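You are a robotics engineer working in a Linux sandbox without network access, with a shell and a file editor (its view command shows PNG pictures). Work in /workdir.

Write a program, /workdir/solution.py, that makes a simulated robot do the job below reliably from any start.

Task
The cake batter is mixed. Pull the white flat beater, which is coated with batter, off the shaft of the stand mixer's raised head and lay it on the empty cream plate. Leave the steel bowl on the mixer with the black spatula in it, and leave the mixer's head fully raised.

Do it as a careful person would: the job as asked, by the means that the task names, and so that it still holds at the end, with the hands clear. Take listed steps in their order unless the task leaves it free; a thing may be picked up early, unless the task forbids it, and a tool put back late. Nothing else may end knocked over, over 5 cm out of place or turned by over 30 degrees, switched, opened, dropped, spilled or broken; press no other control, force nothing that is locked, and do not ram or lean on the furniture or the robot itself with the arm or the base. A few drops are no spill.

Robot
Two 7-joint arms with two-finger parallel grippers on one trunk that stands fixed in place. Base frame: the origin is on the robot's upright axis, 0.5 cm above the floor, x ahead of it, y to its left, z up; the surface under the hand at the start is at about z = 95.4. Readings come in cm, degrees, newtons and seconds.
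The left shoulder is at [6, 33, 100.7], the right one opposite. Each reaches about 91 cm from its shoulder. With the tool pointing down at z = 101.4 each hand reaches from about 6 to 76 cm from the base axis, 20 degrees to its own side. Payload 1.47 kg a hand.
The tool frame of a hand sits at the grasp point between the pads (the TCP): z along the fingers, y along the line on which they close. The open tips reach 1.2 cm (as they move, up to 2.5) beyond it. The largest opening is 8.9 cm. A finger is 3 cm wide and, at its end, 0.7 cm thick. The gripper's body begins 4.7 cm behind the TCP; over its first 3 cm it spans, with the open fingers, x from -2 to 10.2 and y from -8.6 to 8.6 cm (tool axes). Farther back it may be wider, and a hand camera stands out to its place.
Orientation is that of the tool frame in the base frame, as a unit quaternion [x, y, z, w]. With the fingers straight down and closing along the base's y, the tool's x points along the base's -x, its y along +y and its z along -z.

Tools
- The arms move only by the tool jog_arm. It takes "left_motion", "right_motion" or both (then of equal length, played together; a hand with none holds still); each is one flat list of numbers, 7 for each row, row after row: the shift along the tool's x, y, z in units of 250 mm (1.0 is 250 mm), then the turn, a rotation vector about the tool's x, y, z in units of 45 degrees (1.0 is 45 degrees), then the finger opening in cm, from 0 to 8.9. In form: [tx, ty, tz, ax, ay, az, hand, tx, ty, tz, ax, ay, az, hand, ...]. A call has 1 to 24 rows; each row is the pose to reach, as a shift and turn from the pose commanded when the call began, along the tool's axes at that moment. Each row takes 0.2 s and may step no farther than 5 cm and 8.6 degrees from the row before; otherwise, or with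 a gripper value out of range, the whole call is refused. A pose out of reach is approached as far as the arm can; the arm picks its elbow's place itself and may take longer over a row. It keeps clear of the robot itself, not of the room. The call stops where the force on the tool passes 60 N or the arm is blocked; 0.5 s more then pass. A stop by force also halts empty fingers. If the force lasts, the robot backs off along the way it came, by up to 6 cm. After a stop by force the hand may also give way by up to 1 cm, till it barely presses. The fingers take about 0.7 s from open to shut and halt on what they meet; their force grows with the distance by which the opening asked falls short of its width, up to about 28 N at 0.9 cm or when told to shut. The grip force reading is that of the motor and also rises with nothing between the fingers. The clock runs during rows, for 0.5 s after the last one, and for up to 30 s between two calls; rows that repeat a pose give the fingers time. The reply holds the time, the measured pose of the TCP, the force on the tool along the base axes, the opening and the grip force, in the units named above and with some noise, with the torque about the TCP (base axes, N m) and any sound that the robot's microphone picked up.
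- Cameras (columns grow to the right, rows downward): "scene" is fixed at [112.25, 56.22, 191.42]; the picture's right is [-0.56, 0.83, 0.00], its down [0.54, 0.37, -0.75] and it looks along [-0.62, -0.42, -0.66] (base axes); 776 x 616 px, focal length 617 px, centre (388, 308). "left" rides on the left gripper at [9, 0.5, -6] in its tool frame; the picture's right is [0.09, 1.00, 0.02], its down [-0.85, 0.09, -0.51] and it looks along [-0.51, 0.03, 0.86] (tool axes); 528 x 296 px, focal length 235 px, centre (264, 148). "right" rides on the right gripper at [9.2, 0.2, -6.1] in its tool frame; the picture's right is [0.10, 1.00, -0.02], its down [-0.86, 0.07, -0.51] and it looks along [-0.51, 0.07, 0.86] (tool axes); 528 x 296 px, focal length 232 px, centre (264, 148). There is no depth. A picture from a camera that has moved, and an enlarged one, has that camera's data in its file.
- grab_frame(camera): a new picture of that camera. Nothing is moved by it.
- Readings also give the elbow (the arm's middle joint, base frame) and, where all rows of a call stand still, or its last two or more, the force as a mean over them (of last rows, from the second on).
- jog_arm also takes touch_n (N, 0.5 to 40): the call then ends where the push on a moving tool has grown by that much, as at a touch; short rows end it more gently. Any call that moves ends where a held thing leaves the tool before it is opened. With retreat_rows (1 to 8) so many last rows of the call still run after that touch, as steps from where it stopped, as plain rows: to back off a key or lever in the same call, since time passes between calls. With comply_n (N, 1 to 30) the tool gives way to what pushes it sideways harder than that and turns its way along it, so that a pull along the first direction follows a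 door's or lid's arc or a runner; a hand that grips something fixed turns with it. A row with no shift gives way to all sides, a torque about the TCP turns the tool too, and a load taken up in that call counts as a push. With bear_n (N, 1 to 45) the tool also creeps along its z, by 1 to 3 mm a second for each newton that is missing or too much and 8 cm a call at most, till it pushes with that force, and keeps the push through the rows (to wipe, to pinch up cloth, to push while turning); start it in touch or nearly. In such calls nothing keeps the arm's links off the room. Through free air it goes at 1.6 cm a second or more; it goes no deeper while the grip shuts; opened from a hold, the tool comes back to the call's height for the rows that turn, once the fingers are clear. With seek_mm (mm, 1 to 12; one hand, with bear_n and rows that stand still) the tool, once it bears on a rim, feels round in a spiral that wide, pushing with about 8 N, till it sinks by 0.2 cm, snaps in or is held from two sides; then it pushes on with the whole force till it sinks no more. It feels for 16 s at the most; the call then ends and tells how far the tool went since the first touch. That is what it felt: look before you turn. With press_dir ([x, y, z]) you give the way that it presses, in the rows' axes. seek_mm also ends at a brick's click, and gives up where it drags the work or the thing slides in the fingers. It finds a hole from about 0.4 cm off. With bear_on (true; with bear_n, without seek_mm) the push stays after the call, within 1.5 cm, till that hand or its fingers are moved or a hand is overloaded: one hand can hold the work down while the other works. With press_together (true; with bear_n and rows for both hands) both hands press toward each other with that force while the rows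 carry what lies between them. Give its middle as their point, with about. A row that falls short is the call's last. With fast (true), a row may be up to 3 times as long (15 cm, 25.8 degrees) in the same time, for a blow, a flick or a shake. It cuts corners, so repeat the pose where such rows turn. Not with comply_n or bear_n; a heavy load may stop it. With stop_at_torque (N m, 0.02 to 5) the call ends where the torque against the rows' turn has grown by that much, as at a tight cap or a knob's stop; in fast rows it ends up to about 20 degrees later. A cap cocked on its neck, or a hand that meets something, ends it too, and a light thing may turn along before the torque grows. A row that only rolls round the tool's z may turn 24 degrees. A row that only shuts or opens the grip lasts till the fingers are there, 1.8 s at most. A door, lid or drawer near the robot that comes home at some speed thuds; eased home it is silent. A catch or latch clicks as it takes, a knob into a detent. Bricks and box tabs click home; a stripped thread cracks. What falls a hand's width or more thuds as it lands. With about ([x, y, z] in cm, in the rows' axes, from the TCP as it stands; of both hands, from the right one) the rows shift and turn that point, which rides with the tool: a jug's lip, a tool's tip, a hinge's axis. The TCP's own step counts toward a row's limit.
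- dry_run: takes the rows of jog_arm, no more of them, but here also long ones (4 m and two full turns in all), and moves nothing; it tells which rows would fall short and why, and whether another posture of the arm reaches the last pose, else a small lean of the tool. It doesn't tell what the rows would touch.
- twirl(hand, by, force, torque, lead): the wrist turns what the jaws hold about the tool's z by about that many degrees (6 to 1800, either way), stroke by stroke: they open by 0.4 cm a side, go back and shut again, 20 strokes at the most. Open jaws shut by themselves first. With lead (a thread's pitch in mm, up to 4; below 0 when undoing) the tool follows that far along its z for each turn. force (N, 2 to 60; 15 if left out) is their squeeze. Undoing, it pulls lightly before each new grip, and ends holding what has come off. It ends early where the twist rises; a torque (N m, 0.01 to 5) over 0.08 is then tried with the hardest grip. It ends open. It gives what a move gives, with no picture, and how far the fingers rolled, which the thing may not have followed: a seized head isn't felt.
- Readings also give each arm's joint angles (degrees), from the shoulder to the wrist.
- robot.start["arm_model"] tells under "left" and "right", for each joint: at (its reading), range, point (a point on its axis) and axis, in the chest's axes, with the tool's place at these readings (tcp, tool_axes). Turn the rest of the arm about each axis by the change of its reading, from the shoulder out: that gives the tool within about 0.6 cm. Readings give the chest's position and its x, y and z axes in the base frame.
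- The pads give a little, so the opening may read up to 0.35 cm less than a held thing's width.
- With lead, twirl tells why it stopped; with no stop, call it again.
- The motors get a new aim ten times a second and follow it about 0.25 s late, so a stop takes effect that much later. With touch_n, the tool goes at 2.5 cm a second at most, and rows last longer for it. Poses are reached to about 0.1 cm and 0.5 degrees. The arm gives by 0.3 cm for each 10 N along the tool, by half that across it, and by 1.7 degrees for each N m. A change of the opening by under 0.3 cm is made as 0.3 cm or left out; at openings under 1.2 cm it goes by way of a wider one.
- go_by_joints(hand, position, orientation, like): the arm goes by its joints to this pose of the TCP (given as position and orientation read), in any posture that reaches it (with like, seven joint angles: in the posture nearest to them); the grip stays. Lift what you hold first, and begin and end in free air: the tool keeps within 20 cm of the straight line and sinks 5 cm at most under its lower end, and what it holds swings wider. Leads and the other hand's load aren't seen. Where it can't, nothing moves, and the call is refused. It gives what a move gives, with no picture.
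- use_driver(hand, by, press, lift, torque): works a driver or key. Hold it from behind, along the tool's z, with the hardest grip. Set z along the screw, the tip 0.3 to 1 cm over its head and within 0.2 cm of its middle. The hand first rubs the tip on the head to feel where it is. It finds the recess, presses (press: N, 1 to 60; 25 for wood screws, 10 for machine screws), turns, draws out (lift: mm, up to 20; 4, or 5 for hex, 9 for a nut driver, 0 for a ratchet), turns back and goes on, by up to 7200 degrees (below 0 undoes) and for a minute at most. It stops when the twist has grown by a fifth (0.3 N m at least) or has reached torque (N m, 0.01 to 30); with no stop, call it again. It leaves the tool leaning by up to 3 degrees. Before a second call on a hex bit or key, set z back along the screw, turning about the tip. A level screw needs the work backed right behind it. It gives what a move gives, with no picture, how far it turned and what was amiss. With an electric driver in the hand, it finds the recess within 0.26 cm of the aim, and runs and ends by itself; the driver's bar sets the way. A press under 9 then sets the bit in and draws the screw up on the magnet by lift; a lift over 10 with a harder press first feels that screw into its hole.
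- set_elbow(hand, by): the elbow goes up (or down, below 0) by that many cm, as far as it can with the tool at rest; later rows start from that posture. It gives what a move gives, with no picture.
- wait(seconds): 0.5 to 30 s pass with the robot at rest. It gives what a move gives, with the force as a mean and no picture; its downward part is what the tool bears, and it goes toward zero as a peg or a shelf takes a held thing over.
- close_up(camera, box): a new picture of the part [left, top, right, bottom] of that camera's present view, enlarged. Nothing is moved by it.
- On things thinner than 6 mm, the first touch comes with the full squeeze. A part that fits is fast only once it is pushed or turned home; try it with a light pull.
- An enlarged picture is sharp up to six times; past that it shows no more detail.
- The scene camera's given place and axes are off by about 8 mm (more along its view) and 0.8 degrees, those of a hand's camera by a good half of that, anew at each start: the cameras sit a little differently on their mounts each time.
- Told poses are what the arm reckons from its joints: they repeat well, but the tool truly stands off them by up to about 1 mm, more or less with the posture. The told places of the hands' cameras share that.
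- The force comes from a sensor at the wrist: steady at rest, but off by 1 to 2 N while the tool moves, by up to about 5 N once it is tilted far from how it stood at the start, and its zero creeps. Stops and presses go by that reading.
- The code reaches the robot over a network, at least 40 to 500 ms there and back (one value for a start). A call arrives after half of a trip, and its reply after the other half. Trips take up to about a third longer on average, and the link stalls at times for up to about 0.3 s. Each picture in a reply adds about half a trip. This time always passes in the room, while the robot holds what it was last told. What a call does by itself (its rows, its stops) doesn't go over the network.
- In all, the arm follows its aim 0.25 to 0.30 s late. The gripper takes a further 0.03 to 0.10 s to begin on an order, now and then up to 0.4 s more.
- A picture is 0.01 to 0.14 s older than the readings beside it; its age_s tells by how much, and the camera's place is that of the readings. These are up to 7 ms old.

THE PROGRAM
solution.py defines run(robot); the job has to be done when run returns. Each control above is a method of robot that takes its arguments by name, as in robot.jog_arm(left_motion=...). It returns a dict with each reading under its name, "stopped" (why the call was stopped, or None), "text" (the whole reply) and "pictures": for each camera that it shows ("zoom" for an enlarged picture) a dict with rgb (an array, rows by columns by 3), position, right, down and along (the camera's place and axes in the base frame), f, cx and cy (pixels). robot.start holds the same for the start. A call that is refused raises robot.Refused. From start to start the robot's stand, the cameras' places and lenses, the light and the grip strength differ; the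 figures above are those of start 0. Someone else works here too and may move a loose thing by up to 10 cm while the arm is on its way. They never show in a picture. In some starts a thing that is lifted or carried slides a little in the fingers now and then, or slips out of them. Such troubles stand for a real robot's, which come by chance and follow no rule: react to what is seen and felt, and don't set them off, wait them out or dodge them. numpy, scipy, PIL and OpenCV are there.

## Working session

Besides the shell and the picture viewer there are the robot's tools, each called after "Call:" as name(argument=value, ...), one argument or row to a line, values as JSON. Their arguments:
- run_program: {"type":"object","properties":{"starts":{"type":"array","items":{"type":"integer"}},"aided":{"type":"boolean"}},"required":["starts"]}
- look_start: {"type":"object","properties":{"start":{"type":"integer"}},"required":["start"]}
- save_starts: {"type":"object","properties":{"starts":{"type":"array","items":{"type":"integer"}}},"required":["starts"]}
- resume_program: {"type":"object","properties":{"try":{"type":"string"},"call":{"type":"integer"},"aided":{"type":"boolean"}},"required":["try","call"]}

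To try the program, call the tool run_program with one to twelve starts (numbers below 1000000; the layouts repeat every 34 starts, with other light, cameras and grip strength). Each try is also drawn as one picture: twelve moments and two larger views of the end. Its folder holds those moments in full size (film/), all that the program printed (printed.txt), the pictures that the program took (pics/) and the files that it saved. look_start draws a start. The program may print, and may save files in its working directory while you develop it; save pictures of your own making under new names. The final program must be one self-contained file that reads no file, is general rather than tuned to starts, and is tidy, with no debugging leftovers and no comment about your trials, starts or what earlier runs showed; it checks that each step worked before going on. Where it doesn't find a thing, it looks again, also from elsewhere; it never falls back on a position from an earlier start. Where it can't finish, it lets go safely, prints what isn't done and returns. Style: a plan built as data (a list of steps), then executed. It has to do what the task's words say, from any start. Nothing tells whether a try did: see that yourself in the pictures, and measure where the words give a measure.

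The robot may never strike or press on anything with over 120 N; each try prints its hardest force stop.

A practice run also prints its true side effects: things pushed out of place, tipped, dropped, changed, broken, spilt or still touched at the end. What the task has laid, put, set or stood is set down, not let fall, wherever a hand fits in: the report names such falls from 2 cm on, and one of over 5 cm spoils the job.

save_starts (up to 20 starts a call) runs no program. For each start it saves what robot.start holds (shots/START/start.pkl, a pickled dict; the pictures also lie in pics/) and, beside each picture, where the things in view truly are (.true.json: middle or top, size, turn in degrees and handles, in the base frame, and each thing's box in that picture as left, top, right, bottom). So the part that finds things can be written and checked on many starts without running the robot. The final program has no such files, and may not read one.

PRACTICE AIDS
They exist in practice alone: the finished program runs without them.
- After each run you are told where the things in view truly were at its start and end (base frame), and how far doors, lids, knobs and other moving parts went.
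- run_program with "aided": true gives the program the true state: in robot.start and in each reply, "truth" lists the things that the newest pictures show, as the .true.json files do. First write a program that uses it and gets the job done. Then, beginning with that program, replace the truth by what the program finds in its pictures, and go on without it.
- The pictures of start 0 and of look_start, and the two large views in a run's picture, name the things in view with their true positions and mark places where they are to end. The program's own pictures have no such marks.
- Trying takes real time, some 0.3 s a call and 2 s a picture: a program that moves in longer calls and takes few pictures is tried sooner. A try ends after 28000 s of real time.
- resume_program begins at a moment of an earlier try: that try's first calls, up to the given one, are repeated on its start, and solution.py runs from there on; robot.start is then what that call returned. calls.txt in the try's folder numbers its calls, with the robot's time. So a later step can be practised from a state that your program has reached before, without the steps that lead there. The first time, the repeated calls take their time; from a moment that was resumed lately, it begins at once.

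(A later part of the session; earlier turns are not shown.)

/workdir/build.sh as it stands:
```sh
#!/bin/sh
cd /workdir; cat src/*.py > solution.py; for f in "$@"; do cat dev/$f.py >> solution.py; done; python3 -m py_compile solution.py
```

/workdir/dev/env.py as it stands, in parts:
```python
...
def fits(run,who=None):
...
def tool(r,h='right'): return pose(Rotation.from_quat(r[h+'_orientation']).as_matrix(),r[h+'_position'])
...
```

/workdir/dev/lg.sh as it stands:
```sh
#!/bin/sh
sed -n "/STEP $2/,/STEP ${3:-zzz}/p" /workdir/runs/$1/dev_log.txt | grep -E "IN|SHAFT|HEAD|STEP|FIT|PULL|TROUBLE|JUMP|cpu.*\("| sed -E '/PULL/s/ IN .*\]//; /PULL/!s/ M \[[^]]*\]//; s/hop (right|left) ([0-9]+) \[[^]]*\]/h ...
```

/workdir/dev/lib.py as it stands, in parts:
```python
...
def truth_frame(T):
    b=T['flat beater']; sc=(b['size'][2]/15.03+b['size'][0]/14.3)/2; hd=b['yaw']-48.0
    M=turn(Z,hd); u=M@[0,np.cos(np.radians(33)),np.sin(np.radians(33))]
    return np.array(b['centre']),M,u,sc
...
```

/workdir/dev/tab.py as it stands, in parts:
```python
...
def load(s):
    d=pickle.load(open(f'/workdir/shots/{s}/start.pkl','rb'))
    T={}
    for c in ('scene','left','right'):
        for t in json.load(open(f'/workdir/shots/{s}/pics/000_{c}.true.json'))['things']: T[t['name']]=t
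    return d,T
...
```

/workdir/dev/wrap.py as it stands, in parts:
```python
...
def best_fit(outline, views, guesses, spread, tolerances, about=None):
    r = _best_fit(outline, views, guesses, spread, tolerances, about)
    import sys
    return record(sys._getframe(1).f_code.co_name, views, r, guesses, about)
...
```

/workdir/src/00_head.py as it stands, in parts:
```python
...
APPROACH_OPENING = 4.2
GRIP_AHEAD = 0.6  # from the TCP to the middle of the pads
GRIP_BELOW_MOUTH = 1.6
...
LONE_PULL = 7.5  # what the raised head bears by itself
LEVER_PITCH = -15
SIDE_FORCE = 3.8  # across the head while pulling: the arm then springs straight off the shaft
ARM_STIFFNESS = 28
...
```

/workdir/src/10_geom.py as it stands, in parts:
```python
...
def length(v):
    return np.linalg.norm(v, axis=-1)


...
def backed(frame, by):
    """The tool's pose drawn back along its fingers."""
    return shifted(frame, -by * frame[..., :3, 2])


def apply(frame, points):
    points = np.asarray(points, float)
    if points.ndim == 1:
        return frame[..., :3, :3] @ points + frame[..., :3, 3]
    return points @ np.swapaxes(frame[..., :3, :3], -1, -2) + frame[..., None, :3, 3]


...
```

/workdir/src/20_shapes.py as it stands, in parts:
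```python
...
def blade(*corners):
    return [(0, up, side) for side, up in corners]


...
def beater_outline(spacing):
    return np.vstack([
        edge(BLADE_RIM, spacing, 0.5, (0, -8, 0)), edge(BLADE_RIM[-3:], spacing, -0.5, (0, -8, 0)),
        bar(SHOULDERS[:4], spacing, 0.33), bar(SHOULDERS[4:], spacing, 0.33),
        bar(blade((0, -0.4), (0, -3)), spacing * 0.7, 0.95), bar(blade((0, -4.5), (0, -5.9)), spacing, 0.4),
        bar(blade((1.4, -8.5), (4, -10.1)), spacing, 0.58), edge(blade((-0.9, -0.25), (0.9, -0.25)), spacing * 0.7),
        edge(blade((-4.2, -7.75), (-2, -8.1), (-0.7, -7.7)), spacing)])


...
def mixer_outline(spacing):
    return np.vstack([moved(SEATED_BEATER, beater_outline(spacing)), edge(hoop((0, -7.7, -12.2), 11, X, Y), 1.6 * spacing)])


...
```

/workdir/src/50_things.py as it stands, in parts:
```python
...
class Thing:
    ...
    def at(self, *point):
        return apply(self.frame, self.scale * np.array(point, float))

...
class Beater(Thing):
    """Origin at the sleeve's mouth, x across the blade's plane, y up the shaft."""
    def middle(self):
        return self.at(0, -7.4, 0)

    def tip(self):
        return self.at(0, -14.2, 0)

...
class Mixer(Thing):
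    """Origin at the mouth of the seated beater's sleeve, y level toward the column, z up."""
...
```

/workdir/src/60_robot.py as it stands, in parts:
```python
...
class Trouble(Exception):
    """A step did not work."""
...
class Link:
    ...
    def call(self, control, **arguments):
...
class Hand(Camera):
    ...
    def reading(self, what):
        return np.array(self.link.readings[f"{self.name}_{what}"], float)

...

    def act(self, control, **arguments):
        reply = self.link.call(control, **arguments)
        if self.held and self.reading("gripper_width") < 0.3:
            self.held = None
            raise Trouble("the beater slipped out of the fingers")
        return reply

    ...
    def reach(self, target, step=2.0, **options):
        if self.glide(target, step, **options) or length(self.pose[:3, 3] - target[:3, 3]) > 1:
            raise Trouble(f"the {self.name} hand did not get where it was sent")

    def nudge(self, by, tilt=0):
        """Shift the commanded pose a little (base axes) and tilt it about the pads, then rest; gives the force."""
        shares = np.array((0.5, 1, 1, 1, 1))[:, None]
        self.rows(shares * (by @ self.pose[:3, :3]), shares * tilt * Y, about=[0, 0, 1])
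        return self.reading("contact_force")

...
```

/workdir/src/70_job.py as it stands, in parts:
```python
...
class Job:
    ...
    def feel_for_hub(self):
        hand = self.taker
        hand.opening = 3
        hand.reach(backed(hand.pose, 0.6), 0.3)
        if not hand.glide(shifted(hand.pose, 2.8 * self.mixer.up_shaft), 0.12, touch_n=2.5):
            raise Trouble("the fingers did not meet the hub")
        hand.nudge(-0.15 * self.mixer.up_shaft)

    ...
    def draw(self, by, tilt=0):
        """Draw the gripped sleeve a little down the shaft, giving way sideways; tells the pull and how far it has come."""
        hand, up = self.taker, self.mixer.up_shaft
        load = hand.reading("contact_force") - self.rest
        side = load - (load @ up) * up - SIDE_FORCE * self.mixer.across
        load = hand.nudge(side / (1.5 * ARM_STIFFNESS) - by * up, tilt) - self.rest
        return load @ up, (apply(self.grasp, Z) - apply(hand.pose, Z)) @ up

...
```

Call:
run_program(
  starts=[2,36,70,104,138,172],
  aided=true,
)

```text
start 2: the program ran to its end; ended at 29 s after 30 calls; force stops 0; side effects: none; picture: runs/034_start2/film.png
truly, at the start (base frame, cm): flat beater middle [76.1, 27.4, 126.0], turned 50.0 degrees; cream side plate middle [80.6, -9.0, 98.3], turned 51.0 degrees; vanilla bottle cap middle [54.9, -62.6, 114.7], turned 176.0 degrees; vanilla bottle middle [54.9, -62.6, 105.6], turned 176.0 degrees; wire whisk middle [66.1, -34.0, 98.8], turned 114.0 degrees
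truly, at the end (base frame, cm): flat beater middle [76.1, 27.4, 126.0], turned 50.0 degrees; cream side plate middle [80.6, -9.0, 98.3], turned 51.0 degrees; wire whisk middle [66.1, -34.0, 98.8], turned 114.0 degrees; plastic chopping board middle [72.7, -14.5, 96.7], turned 85.0 degrees; vanilla bottle cap middle [54.9, -62.6, 114.7], turned 176.0 degrees; glass mixing bowl middle [90.4, -50.2, 101.4], turned 25.0 degrees
could not choose a grip: the beater is out of reach
not done: unseen

start 36: the program ran to its end; ended at 124 s after 72 calls; force stops 0; side effects: mixer planet was changed; mixer shaft was changed; the hand isn't clear of beater; picture: runs/034_start36/film.png
truly, at the start (base frame, cm): flat beater middle [76.1, 27.4, 126.0], turned 50.0 degrees; cream side plate middle [80.6, -9.0, 98.3], turned 51.0 degrees; vanilla bottle cap middle [54.9, -62.6, 114.7], turned 176.0 degrees; vanilla bottle middle [54.9, -62.6, 105.6], turned 176.0 degrees; wire whisk middle [66.1, -33.9, 98.8], turned 114.0 degrees; beater shaft middle [75.9, 34.3, 130.5], turned to 0.0 degrees (shut 0.0, open 360.0); mixer gear hub middle [75.9, 35.3, 133.0], turned to 0.0 degrees (shut 0.0, open 360.0); rubber spatula middle [73.4, 19.6, 113.5], turned -109.0 degrees
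truly, at the end (base frame, cm): flat beater middle [76.3, 27.7, 125.3], turned 74.0 degrees; cream side plate middle [80.6, -9.0, 98.3], turned 51.0 degrees; beater shaft middle [76.1, 34.3, 130.5], turned to -21.6 degrees (shut 0.0, open 360.0); mixer gear hub middle [75.9, 35.3, 133.0], turned to -9.0 degrees (shut 0.0, open 360.0); mixer head middle [75.6, 46.1, 129.3], turned to 57.0 degrees (shut 0.0, open 57.0); mixer speed dial middle [83.0, 47.1, 131.2], turned to 0.0 degrees (shut 0.0, open 180.0); rubber spatula middle [73.4, 19.6, 113.5], turned -109.0 degrees; steel mixing bowl middle [76.1, 26.0, 108.6], turned 84.0 degrees; stand mixer middle [75.8, 35.8, 108.3], turned 92.0 degrees; wire whisk middle [66.1, -33.9, 98.8], turned 114.0 degrees; plastic chopping board middle [72.7, -14.5, 96.7], turned 85.0 degrees
truly, parts that move: beater shaft turns from 0 (shut) to 360 (open) degrees: 0 at the start, -21.6 to 10.4 on the way, -21.6 at the end; mixer gear hub turns from 0 (shut) to 360 (open) degrees: 0 at the start, -9 to 4.3 on the way, -9 at the end; mixer head turns from 0 (shut) to 57 (open) degrees: 57 at the start, 56.6 to 57 on the way, 57 at the end; mixer speed dial turns from 0 (shut) to 180 (open) degrees: 0 at the start, 0 to 0 on the way, 0 at the end
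could not lift the beater clear: the beater slipped out of the fingers
not done: off

start 70: the program ran to its end; ended at 28 s after 31 calls; force stops 0; side effects: none; picture: runs/034_start70/film.png
truly, at the start (base frame, cm): flat beater middle [76.1, 27.4, 126.0], turned 50.0 degrees; cream side plate middle [80.6, -9.0, 98.3], turned 51.0 degrees; vanilla bottle cap middle [54.9, -62.6, 114.7], turned 176.0 degrees; vanilla bottle middle [54.9, -62.6, 105.6], turned 176.0 degrees; wire whisk middle [66.1, -33.9, 98.8], turned 114.0 degrees
truly, at the end (base frame, cm): flat beater middle [76.1, 27.4, 126.0], turned 50.0 degrees; cream side plate middle [80.6, -9.0, 98.3], turned 51.0 degrees; wire whisk middle [66.1, -33.9, 98.8], turned 114.0 degrees; plastic chopping board middle [72.7, -14.5, 96.7], turned 85.0 degrees; vanilla bottle cap middle [54.9, -62.6, 114.7], turned 176.0 degrees; mixer gear hub middle [75.9, 35.3, 133.0], turned to 0.0 degrees (shut 0.0, open 360.0); beater shaft middle [75.9, 34.3, 130.5], turned to 0.0 degrees (shut 0.0, open 360.0)
truly, parts that move: mixer gear hub turns from 0 (shut) to 360 (open) degrees: 0 at the start, 0 to 0 on the way, 0 at the end; mixer head turns from 0 (shut) to 57 (open) degrees: 57 at the start, 57 to 57 on the way, 57 at the end; beater shaft turns from 0 (shut) to 360 (open) degrees: 0 at the start, 0 to 0 on the way, 0 at the end
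could not choose a grip: the beater is out of reach
not done: unseen

start 104: the program ran to its end; ended at 29 s after 27 calls; force stops 0; side effects: none; picture: runs/034_start104/film.png
truly, at the start (base frame, cm): flat beater middle [76.1, 27.4, 126.0], turned 50.0 degrees; cream side plate middle [80.6, -9.0, 98.3], turned 51.0 degrees; vanilla bottle cap middle [54.9, -62.6, 114.7], turned 176.0 degrees; vanilla bottle middle [54.9, -62.6, 105.6], turned 176.0 degrees; wire whisk middle [66.1, -33.9, 98.8], turned 114.0 degrees
truly, at the end (base frame, cm): flat beater middle [76.1, 27.4, 126.0], turned 50.0 degrees; cream side plate middle [80.6, -9.0, 98.3], turned 51.0 degrees; plastic chopping board middle [72.7, -14.5, 96.7], turned 85.0 degrees; wire whisk middle [66.1, -33.9, 98.8], turned 114.0 degrees; rubber spatula middle [73.4, 19.6, 113.5], turned -109.0 degrees; mixer gear hub middle [75.9, 35.3, 133.0], turned to 0.0 degrees (shut 0.0, open 360.0); beater shaft middle [75.9, 34.3, 130.5], turned to 0.0 degrees (shut 0.0, open 360.0)
truly, parts that move: mixer gear hub turns from 0 (shut) to 360 (open) degrees: 0 at the start, 0 to 0 on the way, 0 at the end; beater shaft turns from 0 (shut) to 360 (open) degrees: 0 at the start, 0 to 0 on the way, 0 at the end
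could not choose a grip: the beater is out of reach
not done: unseen

start 138: the program ran to its end; ended at 28 s after 31 calls; force stops 0; side effects: none; picture: runs/034_start138/film.png
truly, at the start (base frame, cm): flat beater middle [76.1, 27.4, 126.0], turned 50.0 degrees; cream side plate middle [80.6, -9.0, 98.3], turned 51.0 degrees; vanilla bottle middle [54.9, -62.6, 105.6], turned 176.0 degrees; wire whisk middle [66.1, -33.9, 98.8], turned 114.0 degrees
truly, at the end (base frame, cm): flat beater middle [76.1, 27.4, 126.0], turned 50.0 degrees; cream side plate middle [80.6, -9.0, 98.3], turned 51.0 degrees; wire whisk middle [66.1, -33.9, 98.8], turned 114.0 degrees; plastic chopping board middle [72.7, -14.5, 96.7], turned 85.0 degrees; mixer gear hub middle [75.9, 35.3, 133.0], turned to 0.0 degrees (shut 0.0, open 360.0); beater shaft middle [75.9, 34.3, 130.5], turned to 0.0 degrees (shut 0.0, open 360.0)
truly, parts that move: mixer gear hub turns from 0 (shut) to 360 (open) degrees: 0 at the start, 0 to 0 on the way, 0 at the end; beater shaft turns from 0 (shut) to 360 (open) degrees: 0 at the start, 0 to 0 on the way, 0 at the end
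could not choose a grip: the beater is out of reach
not done: unseen

start 172: the program ran to its end; ended at 29 s after 28 calls; force stops 0; side effects: none; picture: runs/034_start172/film.png
truly, at the start (base frame, cm): flat beater middle [76.1, 27.4, 126.0], turned 50.0 degrees; cream side plate middle [80.6, -9.0, 98.3], turned 51.0 degrees; vanilla bottle cap middle [54.9, -62.6, 114.7], turned 176.0 degrees; vanilla bottle middle [54.9, -62.6, 105.6], turned 176.0 degrees; wire whisk middle [66.1, -33.9, 98.8], turned 114.0 degrees
truly, at the end (base frame, cm): flat beater middle [76.1, 27.4, 126.0], turned 50.0 degrees; cream side plate middle [80.6, -9.0, 98.3], turned 51.0 degrees; wire whisk middle [66.1, -33.9, 98.8], turned 114.0 degrees; plastic chopping board middle [72.7, -14.5, 96.7], turned 85.0 degrees; vanilla bottle cap middle [54.9, -62.6, 114.7], turned 176.0 degrees; beater shaft middle [75.9, 34.3, 130.5], turned to 0.0 degrees (shut 0.0, open 360.0); mixer gear hub middle [75.9, 35.3, 133.0], turned to 0.0 degrees (shut 0.0, open 360.0)
truly, parts that move: mixer gear hub turns from 0 (shut) to 360 (open) degrees: 0 at the start, 0 to 0 on the way, 0 at the end; beater shaft turns from 0 (shut) to 360 (open) degrees: 0 at the start, 0 to 0 on the way, 0 at the end
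could not choose a grip: the beater is out of reach
not done: unseen
```

```bash
cd /workdir && dev/lg.sh 034_start36 "reach for" | head -70; grep PULL runs/034_start36/dev_log.txt | sed -E 's/.*(IN \[[^]]*\]).*/\1/' | tr '\n' ' '
```

```text
STEP reach for the beater's sleeve t 30.7
   . 28 hop 0 [40.25, 24.49, 137.98] 8.89 HEAD 57.0
  FIT calibrate [0.8  0.79 0.88] [-0.01 -0.15 -0.04]
  FIT measure_beater [0.72] [-1.34  0.18  0.48] tilt -0.0 yaw 2.2
    39 l [68.31, 33.27, 129.67] F [0.2, -0.4, 0.2] w 4.21 0.1 IN [ 5.3 -0.1  9. ] g [0.5 0.8 0.1]
  FIT measure_beater [0.68 0.64] [-0.96  0.1   0.36] tilt -0.0 yaw 0.7
    42 l [69.69, 33.18, 129.55] F [0.3, -0.6, 0.0] w 4.21 0.0 IN [ 5.4 -0.1  7.6] g [0.5 0.8 0.1]
    44 l [74.05, 32.33, 129.27] F [0.1, -0.3, 0.2] w 4.21 0.1 IN [5.4 0.1 3.1] g [0.5 0.8 0.1]
STEP feel for the hub t 65.0
    46 l [73.47, 32.51, 129.26] F [0.1, -0.1, 0.2] w 3.0 0.1 IN [5.5 0.  3.7] g [0.5 0.8 0.1]
    47 l [73.31, 34.04, 130.32] F [-0.4, -1.2, -1.2] w 2.96 0.1 IN [7.3 0.1 4.2] g [0.5 0.8 0.1] stopped in row 19 (left hand): the force on
    48 l [73.36, 33.94, 130.22] F [0.2, -0.6, -0.3] w 3.0 0.1 IN [7.1 0.  4.2] g [0.5 0.8 0.1]
STEP grip the sleeve t 73.3
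    49 l [73.33, 33.93, 130.13] F [-2.3, -0.7, -0.1] w 1.87 27.7 IN [ 7.1 -0.   4.2] g [0.5 0.8 0.1]
  cpu 0.0 (24, -15)
STEP ease the beater out of its seat t 75.9
    50 PULL d [0. 0. 0.] F [ 1.3  2.2 -1.3] M [0.08 0.09 0.11] w 1.87 SHAFT 2.4
    51 PULL d [-0.02  0.01  0.01] F [ 0.8  5.  -0.3] M [0.1  0.08 0.15] w 1.83 SHAFT 3.0
    52 PULL d [-0.06  0.02  0.01] F [ 2.2  6.6 -0.4] M [0.03 0.04 0.21] w 1.83 HEAD 56.9 SHAFT 4.6
    53 PULL d [-0.09  0.04 -0.  ] F [2.2 6.2 0.1] M [0.03 0.08 0.24] w 1.83 SHAFT 5.9
    54 PULL d [-0.14  0.03  0.01] F [ 2.3  6.9 -0.9] M [0.04 0.02 0.26] w 1.79 HEAD 56.8 SHAFT 7.5
    55 PULL d [-0.14  0.02  0.01] F [3.6 7.8 0.3] M [0.08 0.04 0.28] w 1.79 HEAD 56.7 SHAFT 7.7
    56 PULL d [-0.15  0.04  0.01] F [ 3.6  7.6 -1.1] M [0.06 0.03 0.28] w 1.79 SHAFT 7.8
    57 PULL d [-0.15  0.09  0.01] F [ 1.4  7.6 -0.2] M [0.06 0.03 0.24] w 1.79 SHAFT 8.2
    58 PULL d [-0.17  0.1   0.01] F [5.  7.3 1. ] M [0.11 0.06 0.39] w 1.79 SHAFT 8.6
    59 PULL d [-0.17  0.1   0.  ] F [ 0.1  7.4 -1. ] M [0.07 0.1  0.37] w 1.79 SHAFT 9.5
    60 PULL d [-0.2   0.1  -0.01] F [5.  6.9 0.5] M [0.18 0.14 0.47] w 1.79 SHAFT 9.7
    61 PULL d [-0.22  0.1   0.01] F [-0.7  7.  -1.2] M [ 0.05 -0.04  0.57] w 1.76 SHAFT 10.1
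    62 PULL d [-0.26  0.08  0.02] F [4.6 6.9 0.8] M [0.26 0.18 0.61] w 1.76 SHAFT 10.4
    63 PULL d [-0.3   0.06  0.02] F [ 2.7  7.3 -0.2] M [0.17 0.12 0.55] w 1.76 HEAD 56.6
    64 PULL d [-0.33  0.06 -0.01] F [-0.5  6.5 -1.3] M [0.16 0.09 0.55] w 1.72 SHAFT 9.4
    65 PULL d [-0.36  0.06 -0.  ] F [ 2.4  7.7 -0.7] M [ 0.06 -0.05  0.58] w 1.72 SHAFT 9.5
    66 PULL d [-0.8  -0.24  0.37] F [-0.4  0.9 -0.5] M [0.02 0.03 0.04] w 0.0 HEAD 56.9 SHAFT -21.2 stopped in row 4 (left hand): the held t
    67 PULL d [-0.93 -0.5   0.32] F [-1.8  2.5  0.4] M [0.02 0.01 0.13] w 0.0
    68 PULL d [-0.98 -0.87  0.32] F [-1.1  0.5 -0.8] M [0.03 0.06 0.06] w 0.0 SHAFT -21.6
STEP pull the beater off t 113.2
    69 PULL d [-1.06 -1.08  0.24] F [ 0.2 -0.   0. ] M [0.03 0.05 0.03] w 0.0 HEAD 57.0
    70 PULL d [-1.21 -1.26  0.23] F [ 0.1  0.  -0.1] M [0.02 0.03 0.03] w 0.0
    71 PULL d [-1.28 -4.17  0.22] F [ 0.   0.  -0.1] M [0.01 0.03 0.04] w 0.0
STEP lift the beater clear t 119.9
    72 l [72.26, 28.64, 132.49] F [0.2, -0.3, 0.0] w 0.0 22.6 IN [2.4 5.6 5.6] g [0.5 0.8 0.2] left hand out of reach, approached as far as 
  TROUBLE the beater slipped out of the fingers
IN [7.  0.1 4.2] IN [7.  0.1 4.2] IN [6.9 0.2 4.4] IN [6.9 0.4 4.5] IN [6.8 0.5 4.7] IN [6.8 0.4 4.8] IN [6.7 0.4 4.9] IN [6.7 0.4 5.1] IN [6.7 0.5 5.2] IN [6.5 0.5 5.3] IN [6.4 0.6 5.6] IN [6.3 0.6 5.7] IN [6.2 0.7 6. ] IN [6.1 0.7 6.1] IN [6.  0.7 6.2] IN [5.8 0.7 6.3] IN [5.2 1.2 6.6] IN [4.8 1.1 6.7] IN [4.4 1.1 6.6] IN [4.2 1.  6.6] IN [3.9 1.  6.6] IN [1.4 1.  5.2] 
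```

```bash
cd /workdir && for d in runs/03[34]* runs/01[6-9]* runs/030*; do [ -f $d/dev_log.txt ] && { echo "== $d"; grep -E "FIT (find_mixer|calibrate)" $d/dev_log.txt | sed -n '1,4p' | cut -c1-110;  sed -n "/STEP reach for/,/STEP grip\|STEP feel/p" $d/dev_log.txt | grep "FIT" | cut -c1-110; }; done 2>/dev/null | head -130
```

```text
== runs/033_start2
  FIT calibrate [0.61 0.66] [ 1.11 -0.12 -1.62]
  FIT calibrate [0.84 0.84] [-0.05  0.33  0.53]
  FIT find_mixer [0.56 0.42 0.54] [ 1.7   0.09 -0.28] hd -1.1 s 1.021
  FIT find_mixer [0.51 0.53 0.48] [ 1.75  0.17 -0.21] hd 0.8 s 1.028
  FIT calibrate [0.8  0.85 0.84] [-0.04  0.31  0.54]
  FIT measure_beater [0.57] [-0.41  0.1   0.19] tilt -0.0 yaw 0.9
  FIT measure_beater [0.57 0.56] [-0.38  0.08  0.16] tilt -0.0 yaw -0.1
== runs/033_start36
  FIT calibrate [0.87 0.9 ] [0.07 0.41 0.38]
  FIT calibrate [0.79 0.81] [-0.   -0.14 -0.02]
  FIT find_mixer [0.58 0.42 0.58] [-0.59  0.28 -0.17] hd -2.2 s 0.997
  FIT find_mixer [0.56 0.54 0.44] [-0.45  0.44 -0.2 ] hd 3.0 s 0.995
  FIT calibrate [0.79 0.8  0.89] [-0.01 -0.15 -0.02]
  FIT measure_beater [0.63] [-1.05  0.14  0.77] tilt -0.0 yaw -0.5
  FIT measure_beater [0.62 0.55] [-0.83  0.07  0.54] tilt -0.0 yaw 0.5
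== runs/033_start41
  FIT calibrate [0.88 0.87] [-0.06 -0.19  0.76]
  FIT calibrate [0.76 0.88] [ 0.04 -0.21 -0.32]
  FIT find_mixer [0.56 0.5  0.63] [-0.01  0.3   0.05] hd -1.6 s 1.021
  FIT find_mixer [0.52 0.53 0.55] [0.21 0.32 0.  ] hd 0.5 s 1.027
  FIT calibrate [0.89 0.86 0.84 0.81] [-0.06 -0.19  0.75]
  FIT measure_beater [0.65] [-0.67 -0.21  0.47] tilt 0.0 yaw -0.3
  FIT measure_beater [0.6  0.52] [-0.46 -0.14  0.2 ] tilt -0.0 yaw 0.2
== runs/033_start43
  FIT calibrate [0.76 0.73] [-0.52  0.02  0.48]
  FIT calibrate [0.87 0.87] [ 0.37 -0.32 -0.3 ]
  FIT find_mixer [0.53 0.44 0.64] [-0.28  0.51  0.22] hd -2.2 s 0.999
  FIT find_mixer [0.54 0.5  0.56] [-0.34  0.62  0.33] hd -0.4 s 1.005
  FIT calibrate [0.74 0.74 0.78 0.67] [-0.53  0.01  0.49]
  FIT measure_beater [0.74] [-1.08 -0.11  0.54] tilt 0.0 yaw -0.3
  FIT measure_beater [0.7  0.65] [-0.68 -0.12  0.33] tilt 0.0 yaw 0.3
== runs/033_start45
  FIT calibrate [0.85 0.84] [ 0.06 -0.11  0.01]
  FIT calibrate [0.84 0.87] [-0.45  0.11  0.35]
  FIT find_mixer [0.54 0.43 0.68] [ 0.28  0.26 -0.4 ] hd -0.5 s 1.018
  FIT find_mixer [0.53 0.48 0.63] [ 0.04  0.39 -0.19] hd -0.1 s 1.020
  FIT calibrate [0.86 0.83 0.87 0.72] [ 0.06 -0.11  0.  ]
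  FIT measure_beater [0.56] [-0.73 -0.04  0.31] tilt 0.0 yaw -0.2
  FIT measure_beater [0.55 0.54] [-0.48 -0.05  0.14] tilt 0.0 yaw 0.1
== runs/033_start70
  FIT calibrate [0.72 0.68] [-0.21  0.2  -0.21]
  FIT calibrate [0.78 0.91] [ 0.25  0.05 -0.59]
  FIT find_mixer [0.58 0.48 0.64] [0.05 0.15 0.08] hd 0.0 s 1.001
  FIT find_mixer [0.5  0.55 0.56] [ 0.32  0.22 -0.08] hd 1.1 s 1.012
  FIT calibrate [0.77 0.89 0.86] [ 0.26  0.06 -0.6 ]
  FIT measure_beater [0.65] [-0.78  0.21  0.28] tilt -0.0 yaw 0.8
  FIT measure_beater [0.64 0.6 ] [-0.56  0.16  0.19] tilt -0.0 yaw 0.8
== runs/034_start104
  FIT calibrate [0.91 0.91] [-0.17  0.19 -0.04]
  FIT calibrate [0.78 0.85] [-0.27  0.    0.58]
  FIT find_mixer [0.48 0.38 0.63] [0.37 0.46 0.29] hd 0.2 s 1.006
  FIT find_mixer [0.46 0.53 0.57] [0.24 0.52 0.28] hd 0.3 s 1.013
== runs/034_start138
  FIT calibrate [0.84 0.85] [-0.58  0.18  0.59]
  FIT calibrate [0.51 0.55] [ 0.42  0.02 -1.19]
  FIT find_mixer [0.59 0.38 0.55] [ 0.03  0.48 -0.15] hd 1.3 s 1.005
  FIT find_mixer [0.55 0.52 0.53] [-0.28  0.57 -0.05] hd 1.4 s 1.016
== runs/034_start172
  FIT calibrate [0.83 0.84] [ 0.43  0.38 -0.34]
  FIT calibrate [0.87 0.86] [-0.13 -0.01 -0.34]
  FIT find_mixer [0.56 0.41 0.66] [-0.19  0.03  0.25] hd -0.6 s 1.004
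  FIT find_mixer [0.48 0.51 0.58] [-0.15  0.11  0.21] hd 1.0 s 1.014
== runs/034_start2
  FIT calibrate [0.61 0.66] [ 1.12 -0.13 -1.62]
  FIT calibrate [0.85 0.85] [-0.04  0.33  0.52]
  FIT find_mixer [0.56 0.41 0.54] [ 1.65  0.09 -0.26] hd -1.0 s 1.021
  FIT find_mixer [0.5  0.54 0.48] [ 1.57  0.23 -0.11] hd 0.5 s 1.030
== runs/034_start36
  FIT calibrate [0.87 0.9 ] [0.07 0.41 0.38]
  FIT calibrate [0.79 0.8 ] [-0.01 -0.14 -0.04]
  FIT find_mixer [0.59 0.42 0.58] [-0.57  0.29 -0.19] hd -1.9 s 0.996
  FIT find_mixer [0.56 0.53 0.44] [-0.4   0.45 -0.22] hd 2.8 s 0.996
  FIT calibrate [0.8  0.79 0.88] [-0.01 -0.15 -0.04]
  FIT measure_beater [0.72] [-1.34  0.18  0.48] tilt -0.0 yaw 2.2
  FIT measure_beater [0.68 0.64] [-0.96  0.1   0.36] tilt -0.0 yaw 0.7
== runs/034_start70
  FIT calibrate [0.7  0.67] [-0.21  0.18 -0.21]
  FIT calibrate [0.77 0.89] [ 0.26  0.05 -0.58]
  FIT find_mixer [0.6  0.45 0.64] [0.02 0.11 0.08] hd 0.2 s 1.002
  FIT find_mixer [0.49 0.55 0.56] [ 0.22  0.26 -0.03] hd 1.3 s 1.012
== runs/016_start1
  FIT calibrate [0.92 0.85] [ 0.34  0.11 -0.83]
  FIT calibrate [0.81 0.89] [ 0.15  0.22 -0.03]
  FIT find_mixer [0.51 0.51 0.61] [0.02 0.5  0.16] hd -0.7 s 1.021
  FIT calibrate [0.91 0.84 0.84] [ 0.34  0.11 -0.85]
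== runs/016_start10
  FIT calibrate [0.79 0.84] [-0.84  0.31  1.55]
  FIT calibrate [0.88 0.85] [ 0.26 -0.04 -0.24]
  FIT find_mixer [0.57 0.43 0.6 ] [-0.1  -0.05 -0.27] hd 0.4 s 1.025
  FIT calibrate [0.79 0.84 0.81] [-0.83  0.32  1.55]
== runs/017_start2
  FIT calibrate [0.61 0.66] [ 1.12 -0.13 -1.62]
  FIT calibrate [0.85 0.87] [-0.04  0.35  0.54]
  FIT find_mixer [0.45 0.43 0.52] [ 1.4   0.01 -0.02] hd -2.7 s 1.016
  FIT calibrate [0.61 0.65 0.61] [ 1.11 -0.12 -1.61]
```

```bash
cd /workdir && cat > dev/t.py <<'E'
exec(open('/workdir/dev/env.py').read())
F=[f for f in fits('0*','measure_beater') if 'reach' in f['step'] and len(f['views'])==2 and 'flat beater' in f['T']]
seen=set()
for f in F[::-1]:
    st=f['run'].split('_')[1]
    if st in seen: continue
    seen.add(st)
    b=f['T']['flat beater']; r=f['result']; s0=b['size'][2]/15.03
    def err(r): return r[0][:3,:3].T@(Beater(r[0],r[1]).middle()-b['centre'])
    out=[f['run'],'%.3f'%s0,err(r),'%.3f'%(r[1]/s0)]
    for v in f['views']: v.slack=0.1
    q=best_fit(beater_outline(0.5),f['views'],[(r[0],r[1])]*3,(0.4,0.4,0.4,0,2,0,0.025),(0.3,0.2,0.1))
    print(*out,'|',err(q),'%.3f'%(q[1]/s0),q[2],r[2])
E
python3 dev/t.py
```

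```text
034_start36 1.005 [-0.96  0.1   0.36] 0.996 | [ 0.15 -0.01 -0.13] 1.068 [0.72 0.64] [0.68 0.64]
033_start70 1.005 [-0.56  0.16  0.19] 1.012 | [ 0.02  0.12 -0.07] 1.053 [0.65 0.61] [0.64 0.6 ]
033_start45 0.898 [-0.48 -0.05  0.14] 1.020 | [ 0.15  0.22 -0.25] 1.076 [0.55 0.52] [0.55 0.54]
033_start43 0.885 [-0.68 -0.12  0.33] 1.005 | [ 0.15  0.13 -0.21] 1.073 [0.74 0.66] [0.7  0.65]
033_start41 1.018 [-0.46 -0.14  0.2 ] 1.027 | [ 0.17  0.05 -0.21] 1.084 [0.64 0.52] [0.6  0.52]
033_start2 1.005 [-0.38  0.08  0.16] 1.028 | [-0.09  0.06  0.02] 1.048 [0.57 0.56] [0.57 0.56]
```

```bash
cd /workdir && cat > dev/t.py <<'E'
exec(open('/workdir/dev/env.py').read())
F=[f for f in fits('0*','measure_beater') if 'flat beater' in f['T'] and 'steady' not in f['step']]
seen=set()
for f in F[::-1]:
    key=(f['run'].split('_')[1],f['step'],len(f['views']))
    if key in seen: continue
    seen.add(key)
    b=f['T']['flat beater']; r=f['result']; s0=b['size'][2]/15.03
    o=[]
    for v in f['views']:
        d=length(v.frame[:3,3]-b['centre'])
        if d>60: continue
        v.slack=0
        q=best_fit(beater_outline(0.5),[v],[(r[0],r[1])]*3,(0.4,0.4,0.4,0,2,0,0),(0.3,0.2,0.1))
        m=Beater(q[0],q[1]).middle(); k=d/length(m-v.frame[:3,3]); m2=v.frame[:3,3]+k*(m-v.frame[:3,3])
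        o+=['| d %.0f s %.3f'%(d,q[1]*k/s0), q[0][:3,:3].T@(m2-b['centre']),q[2]]
    print(f['run'],f['step'][:8],*o)
E
python3 dev/t.py
```

```text
034_start36 reach fo | d 24 s 1.058 [-0.02  0.01 -0.06] [0.72] | d 16 s 1.058 [-0.03 -0.01 -0.07] [0.64]
034_start36 reach fo | d 24 s 1.058 [-0.02  0.01 -0.06] [0.72]
033_start70 see that | d 47 s 1.048 [ 0.03  0.17 -0.14] [0.8]
033_start70 reach fo | d 23 s 1.051 [-0.01  0.13 -0.07] [0.65] | d 15 s 1.051 [-0.02  0.12 -0.05] [0.61]
033_start70 reach fo | d 23 s 1.051 [-0.01  0.13 -0.06] [0.65]
033_start45 see that | d 38 s 1.046 [-0.15 -0.19 -0.18] [0.73]
033_start45 reach fo | d 21 s 1.059 [-0.1   0.17 -0.08] [0.56] | d 13 s 1.053 [-0.09  0.02 -0.13] [0.55]
033_start45 reach fo | d 21 s 1.059 [-0.1   0.17 -0.08] [0.56]
033_start43 see that | d 48 s 1.043 [ 0.03 -0.23  0.25] [0.72]
033_start43 reach fo | d 23 s 1.061 [-0.09  0.1  -0.1 ] [0.74] | d 15 s 1.053 [-0.04  0.02 -0.05] [0.66]
033_start43 reach fo | d 23 s 1.061 [-0.09  0.1  -0.1 ] [0.74]
033_start41 see that | d 48 s 1.055 [-0.18 -0.04 -0.3 ] [0.78]
033_start41 reach fo | d 22 s 1.069 [-0.05 -0.   -0.08] [0.65] | d 13 s 1.064 [-0.04 -0.03 -0.07] [0.52]
033_start41 reach fo | d 22 s 1.069 [-0.05  0.   -0.07] [0.65]
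033_start2 reach fo | d 22 s 1.050 [0.01 0.06 0.01] [0.57] | d 15 s 1.056 [-0.03  0.05 -0.05] [0.56]
033_start2 reach fo | d 22 s 1.050 [0.01 0.06 0.01] [0.57]
021_start2 grip the | d 22 s 1.037 [0.04 0.09 0.03] [0.47] | d 14 s 1.050 [-0.04  0.01 -0.03] [0.49]
021_start2 grip the | d 22 s 1.036 [0.03 0.1  0.03] [0.47]
021_start2 keep the | d 24 s 1.065 [0.1  0.15 0.05] [0.6] | d 19 s 1.052 [0.07 0.05 0.02] [0.45]
021_start2 keep the | d 24 s 1.066 [0.1  0.15 0.05] [0.6]
021_start15 see that | d 39 s 1.059 [-0.04  0.03 -0.06] [0.8]
021_start15 grip the | d 21 s 1.056 [-0.01  0.13  0.04] [0.49] | d 12 s 1.048 [-0.01  0.07  0.03] [0.45]
021_start15 grip the | d 21 s 1.056 [-0.01  0.13  0.04] [0.49]
021_start15 keep the | d 42 s 1.009 [-0.13  0.4   0.38] [0.]
```

```bash
cd /workdir && cp -r src src_bak3 && python3 - <<'E'
import re
p='src/20_shapes.py'; s=open(p).read()
def r(v): 
    v=round(v*20)/20; return ('%g'%v)
def conv(m):
    a,b=float(m.group(1)),float(m.group(2)); return '(%s, %s)'%(r(a*1.055),r((b+7.4)*1.055-7.4))
def fix(m): return 'blade('+re.sub(r'\((-?[\d.]+), (-?[\d.]+)\)',conv,m.group(1))+')'
s=re.sub(r'blade\(((?:\(-?[\d.]+, -?[\d.]+\),?\s*)+)\)',fix,s)
s=s.replace('spacing, 0.5, (0, -8, 0)','spacing, 0.53, (0, -8, 0)').replace('spacing, -0.5, (0, -8, 0)','spacing, -0.53, (0, -8, 0)').replace('spacing, 0.33','spacing, 0.35').replace('0.7, 0.95)','0.7, 1)').replace('spacing, 0.4)','spacing, 0.42)').replace('spacing, 0.58','spacing, 0.6')
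open(p,'w').write(s)
E
sed -n 36,62p src/20_shapes.py
cat > dev/t.py <<'E'
exec(open('/workdir/dev/env.py').read())
F=[f for f in fits('0*','find_mixer') if 'flat beater' in f['T']]
seen=set()
for f in F[::-1]:
    st=f['run'].split('_')[1]
    if st in seen: continue
    seen.add(st)
    b=f['T']['flat beater']; r=f['result']; s0=b['size'][2]/15.03
    def err(r):
        m=Mixer(r[0],r[1]); return m.head.frame[:3,:3].T@(m.seated.middle()-b['centre']),'hd %.1f' % (np.degrees(np.arctan2(r[0][1, 0], r[0][0, 0])) - b['yaw'] + 48),'%.3f'%(r[1]/s0),r[2]
    q=best_fit(mixer_outline(0.6),f['views'],[(r[0],r[1])]*3,(0.4,0.4,0.4,0,0,2,0.015),(0.3,0.15,0.1))
    print(f['run'],*err(r),'|',*err(q))
for run in ('033_start41','033_start43','033_start45','033_start2','033_start70'):
    C=pickle.load(open(f'/workdir/runs/{run}/calls.pkl','rb')); T={}
    for st,c,a,r in C:
        if st=='grip the sleeve': break
        T.update({t['name']:t for t in r.get('truth') or []})
    c,M,u,sc=truth_frame(T); P=tool(r,'left' if 'left_motion' in a else 'right')
    o=apply(np.linalg.inv(P),c+7.5*sc*u); d=u@P[:3,:3]; k=-o[0]/d[0]; print(run,'below',-k/sc,'ahead',o+k*d)
E
python3 dev/t.py
```

```text
    return [(0, up, side) for side, up in corners]


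BLADE_RIM = blade((-6.9, -5.6), (-7.05, -7), (-6.75, -8.75), (-6, -10.45), (-4.85, -12.15), (-3.15, -13.6), (-1.6, -14.35),
                  (0, -14.55), (1.6, -14.3), (3.15, -13.55), (4.75, -12.2), (5.9, -10.45), (6.7, -8.55), (7, -7), (6.85, -5.9))
SHOULDERS = blade((6.65, -5.4), (6, -4.7), (4.95, -4.3), (1.05, -3.8), (-1.05, -3.8), (-4.95, -4.3), (-6, -4.75))
PLATE_RADIUS = 10.4
RAISED_HEAD = pose(turn(X, 33))
SEATED_BEATER = RAISED_HEAD @ pose(turn(Y, -26))
FINGER = np.array([(-1.45, 4.45, -1.2), (-1.45, 4.45, 1.2), (1.45, 4.45, 1.2), (1.45, 5.15, 1.25), (1.45, 5.35, -1.8)])

FINGERS_OUTLINE = np.vstack([edge(FINGER[k:k + 2] * (1, side, 1), spacing)
                             for side in (-1, 1) for k, spacing in enumerate((0.3, 0.25, 0.12, 0.3))])


def beater_outline(spacing):
    return np.vstack([
        edge(BLADE_RIM, spacing, 0.53, (0, -8, 0)), edge(BLADE_RIM[-3:], spacing, -0.53, (0, -8, 0)),
        bar(SHOULDERS[:4], spacing, 0.35), bar(SHOULDERS[4:], spacing, 0.35),
        bar(blade((0, 0), (0, -2.75)), spacing * 0.7, 1), bar(blade((0, -4.35), (0, -5.8)), spacing, 0.42),
        bar(blade((1.5, -8.55), (4.2, -10.25)), spacing, 0.6), edge(blade((-0.95, 0.15), (0.95, 0.15)), spacing * 0.7),
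        edge(blade((-4.45, -7.75), (-2.1, -8.15), (-0.75, -7.7)), spacing)])


def head_outline(spacing):
    stripe = [(-5.85, 5.9, -17), (-5.85, 5.9, -2.7), (-5.85, 7.5, -2.7), (-5.85, 7.5, -17)]
    return np.vstack([edge(hoop((0, up, 1.55), radius, Z, -X, -10, 160), spacing)
034_start70 [ 0.22  0.26 -0.03] hd 1.3 1.012 [0.49 0.55 0.56] | [ 0.16  0.1  -0.11] hd -0.6 0.999 [0.57 0.57 0.6 ]
034_start36 [-0.4   0.45 -0.22] hd 2.8 0.996 [0.56 0.53 0.44] | [-0.41  0.27 -0.31] hd -1.1 1.000 [0.57 0.54 0.57]
034_start2 [ 1.57  0.23 -0.11] hd 0.5 1.030 [0.5  0.54 0.48] | [ 1.71  0.19 -0.26] hd -0.8 1.016 [0.58 0.6  0.54]
034_start172 [-0.15  0.11  0.21] hd 1.0 1.014 [0.48 0.51 0.58] | [-0.01 -0.05  0.07] hd -0.7 0.997 [0.58 0.55 0.61]
034_start138 [-0.28  0.57 -0.05] hd 1.4 1.016 [0.55 0.52 0.53] | [-0.22  0.43 -0.13] hd -0.1 1.002 [0.64 0.56 0.61]
034_start104 [0.24 0.52 0.28] hd 0.3 1.013 [0.46 0.53 0.57] | [0.52 0.44 0.14] hd -0.4 1.003 [0.54 0.53 0.65]
033_start45 [ 0.04  0.39 -0.19] hd -0.1 1.020 [0.53 0.48 0.63] | [ 0.2   0.33 -0.37] hd 0.0 1.011 [0.6  0.54 0.73]
033_start43 [-0.34  0.62  0.33] hd -0.4 1.005 [0.54 0.5  0.56] | [-0.27  0.54  0.25] hd -0.6 0.998 [0.59 0.53 0.6 ]
033_start41 [0.21 0.32 0.  ] hd 0.5 1.027 [0.52 0.53 0.55] | [ 0.31  0.2  -0.11] hd -0.9 1.009 [0.59 0.59 0.57]
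021_start15 [-0.09  0.31  0.18] hd 0.7 1.011 [0.53 0.57 0.54] | [0.09 0.17 0.02] hd -0.2 0.999 [0.61 0.61 0.56]
016_start10 [-0.1  -0.05 -0.27] hd 0.4 1.025 [0.57 0.43 0.6 ] | [ 0.44 -0.21 -0.47] hd 0.7 1.013 [0.61 0.43 0.6 ]
016_start1 [0.02 0.5  0.16] hd -0.7 1.021 [0.51 0.51 0.61] | [ 0.24  0.52 -0.  ] hd -0.7 1.016 [0.5  0.52 0.67]
015_start8 [-0.19  0.24 -0.27] hd -1.8 1.009 [0.52 0.51 0.63] | [-0.12  0.16 -0.34] hd -0.3 0.995 [0.52 0.52 0.66]
014_start3 [ 0.32 -0.07 -0.07] hd -0.5 1.009 [0.59 0.48 0.63] | [ 0.44 -0.14 -0.17] hd 0.0 0.996 [0.62 0.51 0.67]
013_start7 [-0.15  0.26  0.43] hd -0.6 0.999 [0.59 0.47 0.52] | [0.31 0.14 0.28] hd 0.5 0.990 [0.62 0.47 0.52]
013_start6 [ 0.66 -0.16  0.06] hd -0.6 1.023 [0.56 0.48 0.68] | [ 0.72 -0.18 -0.03] hd -1.0 1.011 [0.6  0.49 0.69]
013_start5 [-0.12  0.19  0.06] hd -0.4 1.015 [0.56 0.46 0.59] | [-0.12  0.17  0.02] hd 0.0 1.007 [0.61 0.48 0.61]
013_start4 [-0.25  0.22  0.21] hd -1.2 1.013 [0.51 0.47 0.54] | [-0.21  0.18  0.16] hd -0.4 1.007 [0.53 0.5  0.61]
012_start0 [-0.01  0.11  0.26] hd 2.5 1.005 [0.55 0.53 0.56] | [0.29 0.09 0.13] hd -0.5 1.002 [0.57 0.54 0.61]
033_start41 below 1.6145245937231656 ahead [0.   0.08 1.15]
033_start43 below 1.754577736437306 ahead [0.   0.06 1.4 ]
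033_start45 below 1.654367694353924 ahead [ 0.   -0.11  1.06]
033_start2 below 0.11213276232403992 ahead [0.   0.01 1.64]
033_start70 below 0.1236847348565537 ahead [ 0.   -0.02  1.98]
```

```bash
cd /workdir && python3 - <<'E'
p='src/70_job.py'; s=open(p).read()
s=s.replace("hand.reach(backed(hand.pose, 0.6), 0.3)","hand.reach(backed(hand.pose, 0.3), 0.3)")
s=s.replace('''        side = load - (load @ up) * up - SIDE_FORCE * self.mixer.across
        load = hand.nudge(side / (1.5 * ARM_STIFFNESS) - by * up, tilt) - self.rest
''','''        side = load - (load @ up) * up - SIDE_FORCE[hand.name] * self.mixer.across
        load = hand.nudge(side / (1.5 * ARM_STIFFNESS) - by * up, tilt) - self.rest
        if hand.is_empty():
            raise Trouble("the fingers slid off the sleeve")
''')
open(p,'w').write(s)
p='src/60_robot.py'; s=open(p).read()
s=s.replace('''    def act(self, control, **arguments):
        reply = self.link.call(control, **arguments)
        if self.held and self.reading("gripper_width") < 0.3:
''','''    def is_empty(self):
        return self.reading("gripper_width") < 0.3

    def act(self, control, **arguments):
        reply = self.link.call(control, **arguments)
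        if self.held and self.is_empty():
''')
open(p,'w').write(s)
p='src/00_head.py'; s=open(p).read()
s=s.replace("LEVER_PITCH = -15","LEVER_PITCH = -13").replace("GRIP_AHEAD = 0.6","GRIP_AHEAD = 1.0").replace("SIDE_FORCE = 3.8 ",'SIDE_FORCE = {"left": 0.5, "right": 3.8} ')
open(p,'w').write(s)
p='src/50_things.py'; s=open(p).read()
s=s.replace("self.at(0, -14.2, 0)","self.at(0, -14.5, 0)")
open(p,'w').write(s)
E
./build.sh once wrap
```

```text
(no output)
```

Call:
run_program(
  starts=[2,36,104],
  aided=true,
)

```text
start 2: the program ran to its end; ended at 119 s after 88 calls; force stops 0; side effects: spatula was pushed out of place; mixer shaft was changed; beater was dropped, not set down; picture: runs/035_start2/film.png
truly, at the start (base frame, cm): flat beater middle [76.1, 27.4, 126.0], turned 50.0 degrees; cream side plate middle [80.6, -9.0, 98.3], turned 51.0 degrees; vanilla bottle cap middle [54.9, -62.6, 114.7], turned 176.0 degrees; vanilla bottle middle [54.9, -62.6, 105.6], turned 176.0 degrees; wire whisk middle [66.1, -34.0, 98.8], turned 114.0 degrees
truly, at the end (base frame, cm): flat beater middle [75.9, 24.7, 105.5], turned 158.0 degrees; cream side plate middle [80.6, -9.0, 98.3], turned 51.0 degrees; mixer gear hub middle [75.9, 35.3, 133.0], turned to 3.6 degrees (shut 0.0, open 360.0); beater shaft middle [75.8, 34.3, 130.5], turned to 8.7 degrees (shut 0.0, open 360.0); mixer head middle [75.6, 46.2, 129.3], turned to 57.0 degrees (shut 0.0, open 57.0); mixer speed dial middle [83.0, 47.1, 131.1], turned to 0.0 degrees (shut 0.0, open 180.0); rubber spatula middle [69.1, 20.2, 115.1], turned -145.0 degrees; steel mixing bowl middle [76.1, 26.0, 108.6], turned 84.0 degrees; wire whisk middle [66.1, -34.0, 98.8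], turned 114.0 degrees; plastic chopping board middle [72.7, -14.5, 96.7], turned 85.0 degrees; stand mixer middle [75.8, 35.8, 108.3], turned 92.0 degrees; vanilla bottle cap middle [54.9, -62.6, 114.7], turned 176.0 degrees; ring biscuit middle [72.5, 71.2, 114.2], turned 48.0 degrees
truly, parts that move: mixer gear hub turns from 0 (shut) to 360 (open) degrees: 0 at the start, 0 to 3.8 on the way, 3.6 at the end; beater shaft turns from 0 (shut) to 360 (open) degrees: 0 at the start, 0 to 9.2 on the way, 8.7 at the end; mixer head turns from 0 (shut) to 57 (open) degrees: 57 at the start, 57 to 57 on the way, 57 at the end; mixer speed dial turns from 0 (shut) to 180 (open) degrees: 0 at the start, 0 to 0 on the way, 0 at the end
could not pull the beater off: the beater did not come off
not done: unseen

start 36: the program ran to its end; ended at 141 s after 84 calls; force stops 0; side effects: beater was dropped, not set down; picture: runs/035_start36/film.png
truly, at the start (base frame, cm): flat beater middle [76.1, 27.4, 126.0], turned 50.0 degrees; cream side plate middle [80.6, -9.0, 98.3], turned 51.0 degrees; vanilla bottle cap middle [54.9, -62.6, 114.7], turned 176.0 degrees; vanilla bottle middle [54.9, -62.6, 105.6], turned 176.0 degrees; wire whisk middle [66.1, -33.9, 98.8], turned 114.0 degrees; beater shaft middle [75.9, 34.3, 130.5], turned to 0.0 degrees (shut 0.0, open 360.0); mixer gear hub middle [75.9, 35.3, 133.0], turned to 0.0 degrees (shut 0.0, open 360.0); rubber spatula middle [73.4, 19.6, 113.5], turned -109.0 degrees
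truly, at the end (base frame, cm): flat beater middle [76.4, 25.4, 106.5], turned 8.0 degrees; cream side plate middle [80.6, -9.0, 98.3], turned 51.0 degrees; mixer gear hub middle [75.9, 35.3, 133.0], turned to 1.7 degrees (shut 0.0, open 360.0); beater shaft middle [75.9, 34.3, 130.5], turned to 4.0 degrees (shut 0.0, open 360.0); mixer head middle [75.6, 46.2, 129.3], turned to 57.0 degrees (shut 0.0, open 57.0); mixer speed dial middle [83.0, 47.1, 131.1], turned to 0.0 degrees (shut 0.0, open 180.0); rubber spatula middle [74.2, 18.7, 113.9], turned -100.0 degrees; steel mixing bowl middle [76.1, 26.0, 108.6], turned 83.0 degrees; wire whisk middle [66.1, -33.9, 98.8], turned 114.0 degrees; plastic chopping board middle [72.7, -14.5, 96.7], turned 85.0 degrees; stand mixer middle [75.8, 35.8, 108.3], turned 92.0 degrees; ring biscuit middle [76.4, 67.5, 113.6], turned -151.0 degrees
truly, parts that move: beater shaft turns from 0 (shut) to 360 (open) degrees: 0 at the start, 0 to 8.9 on the way, 4 at the end; mixer gear hub turns from 0 (shut) to 360 (open) degrees: 0 at the start, 0 to 3.7 on the way, 1.7 at the end; mixer head turns from 0 (shut) to 57 (open) degrees: 57 at the start, 57 to 57 on the way, 57 at the end; mixer speed dial turns from 0 (shut) to 180 (open) degrees: 0 at the start, 0 to 0 on the way, 0 at the end
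could not pull the beater off: the beater did not come off
not done: unseen

start 104: the program ran to its end; ended at 154 s after 119 calls; force stops 0; side effects: none; picture: runs/035_start104/film.png
truly, at the start (base frame, cm): flat beater middle [76.1, 27.4, 126.0], turned 50.0 degrees; cream side plate middle [80.6, -9.0, 98.3], turned 51.0 degrees; vanilla bottle cap middle [54.9, -62.6, 114.7], turned 176.0 degrees; vanilla bottle middle [54.9, -62.6, 105.6], turned 176.0 degrees; wire whisk middle [66.1, -33.9, 98.8], turned 114.0 degrees
truly, at the end (base frame, cm): flat beater middle [80.5, -9.5, 98.6], turned -72.0 degrees; cream side plate middle [80.4, -9.1, 98.3], turned 48.0 degrees; rubber spatula middle [73.4, 19.6, 113.5], turned -109.0 degrees; plastic chopping board middle [72.7, -14.5, 96.7], turned 85.0 degrees; steel mixing bowl middle [76.1, 26.0, 108.6], turned 84.0 degrees; wire whisk middle [66.1, -33.9, 98.8], turned 114.0 degrees; beater shaft middle [75.8, 34.3, 130.5], turned to 4.7 degrees (shut 0.0, open 360.0); mixer gear hub middle [75.9, 35.3, 133.0], turned to 2.0 degrees (shut 0.0, open 360.0)
truly, parts that move: mixer gear hub turns from 0 (shut) to 360 (open) degrees: 0 at the start, 0 to 2 on the way, 2 at the end; beater shaft turns from 0 (shut) to 360 (open) degrees: 0 at the start, -0.1 to 4.8 on the way, 4.7 at the end; mixer head turns from 0 (shut) to 57 (open) degrees: 57 at the start, 56.9 to 57 on the way, 57 at the end; mixer speed dial turns from 0 (shut) to 180 (open) degrees: 0 at the start, 0 to 0 on the way, 0 at the end
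```

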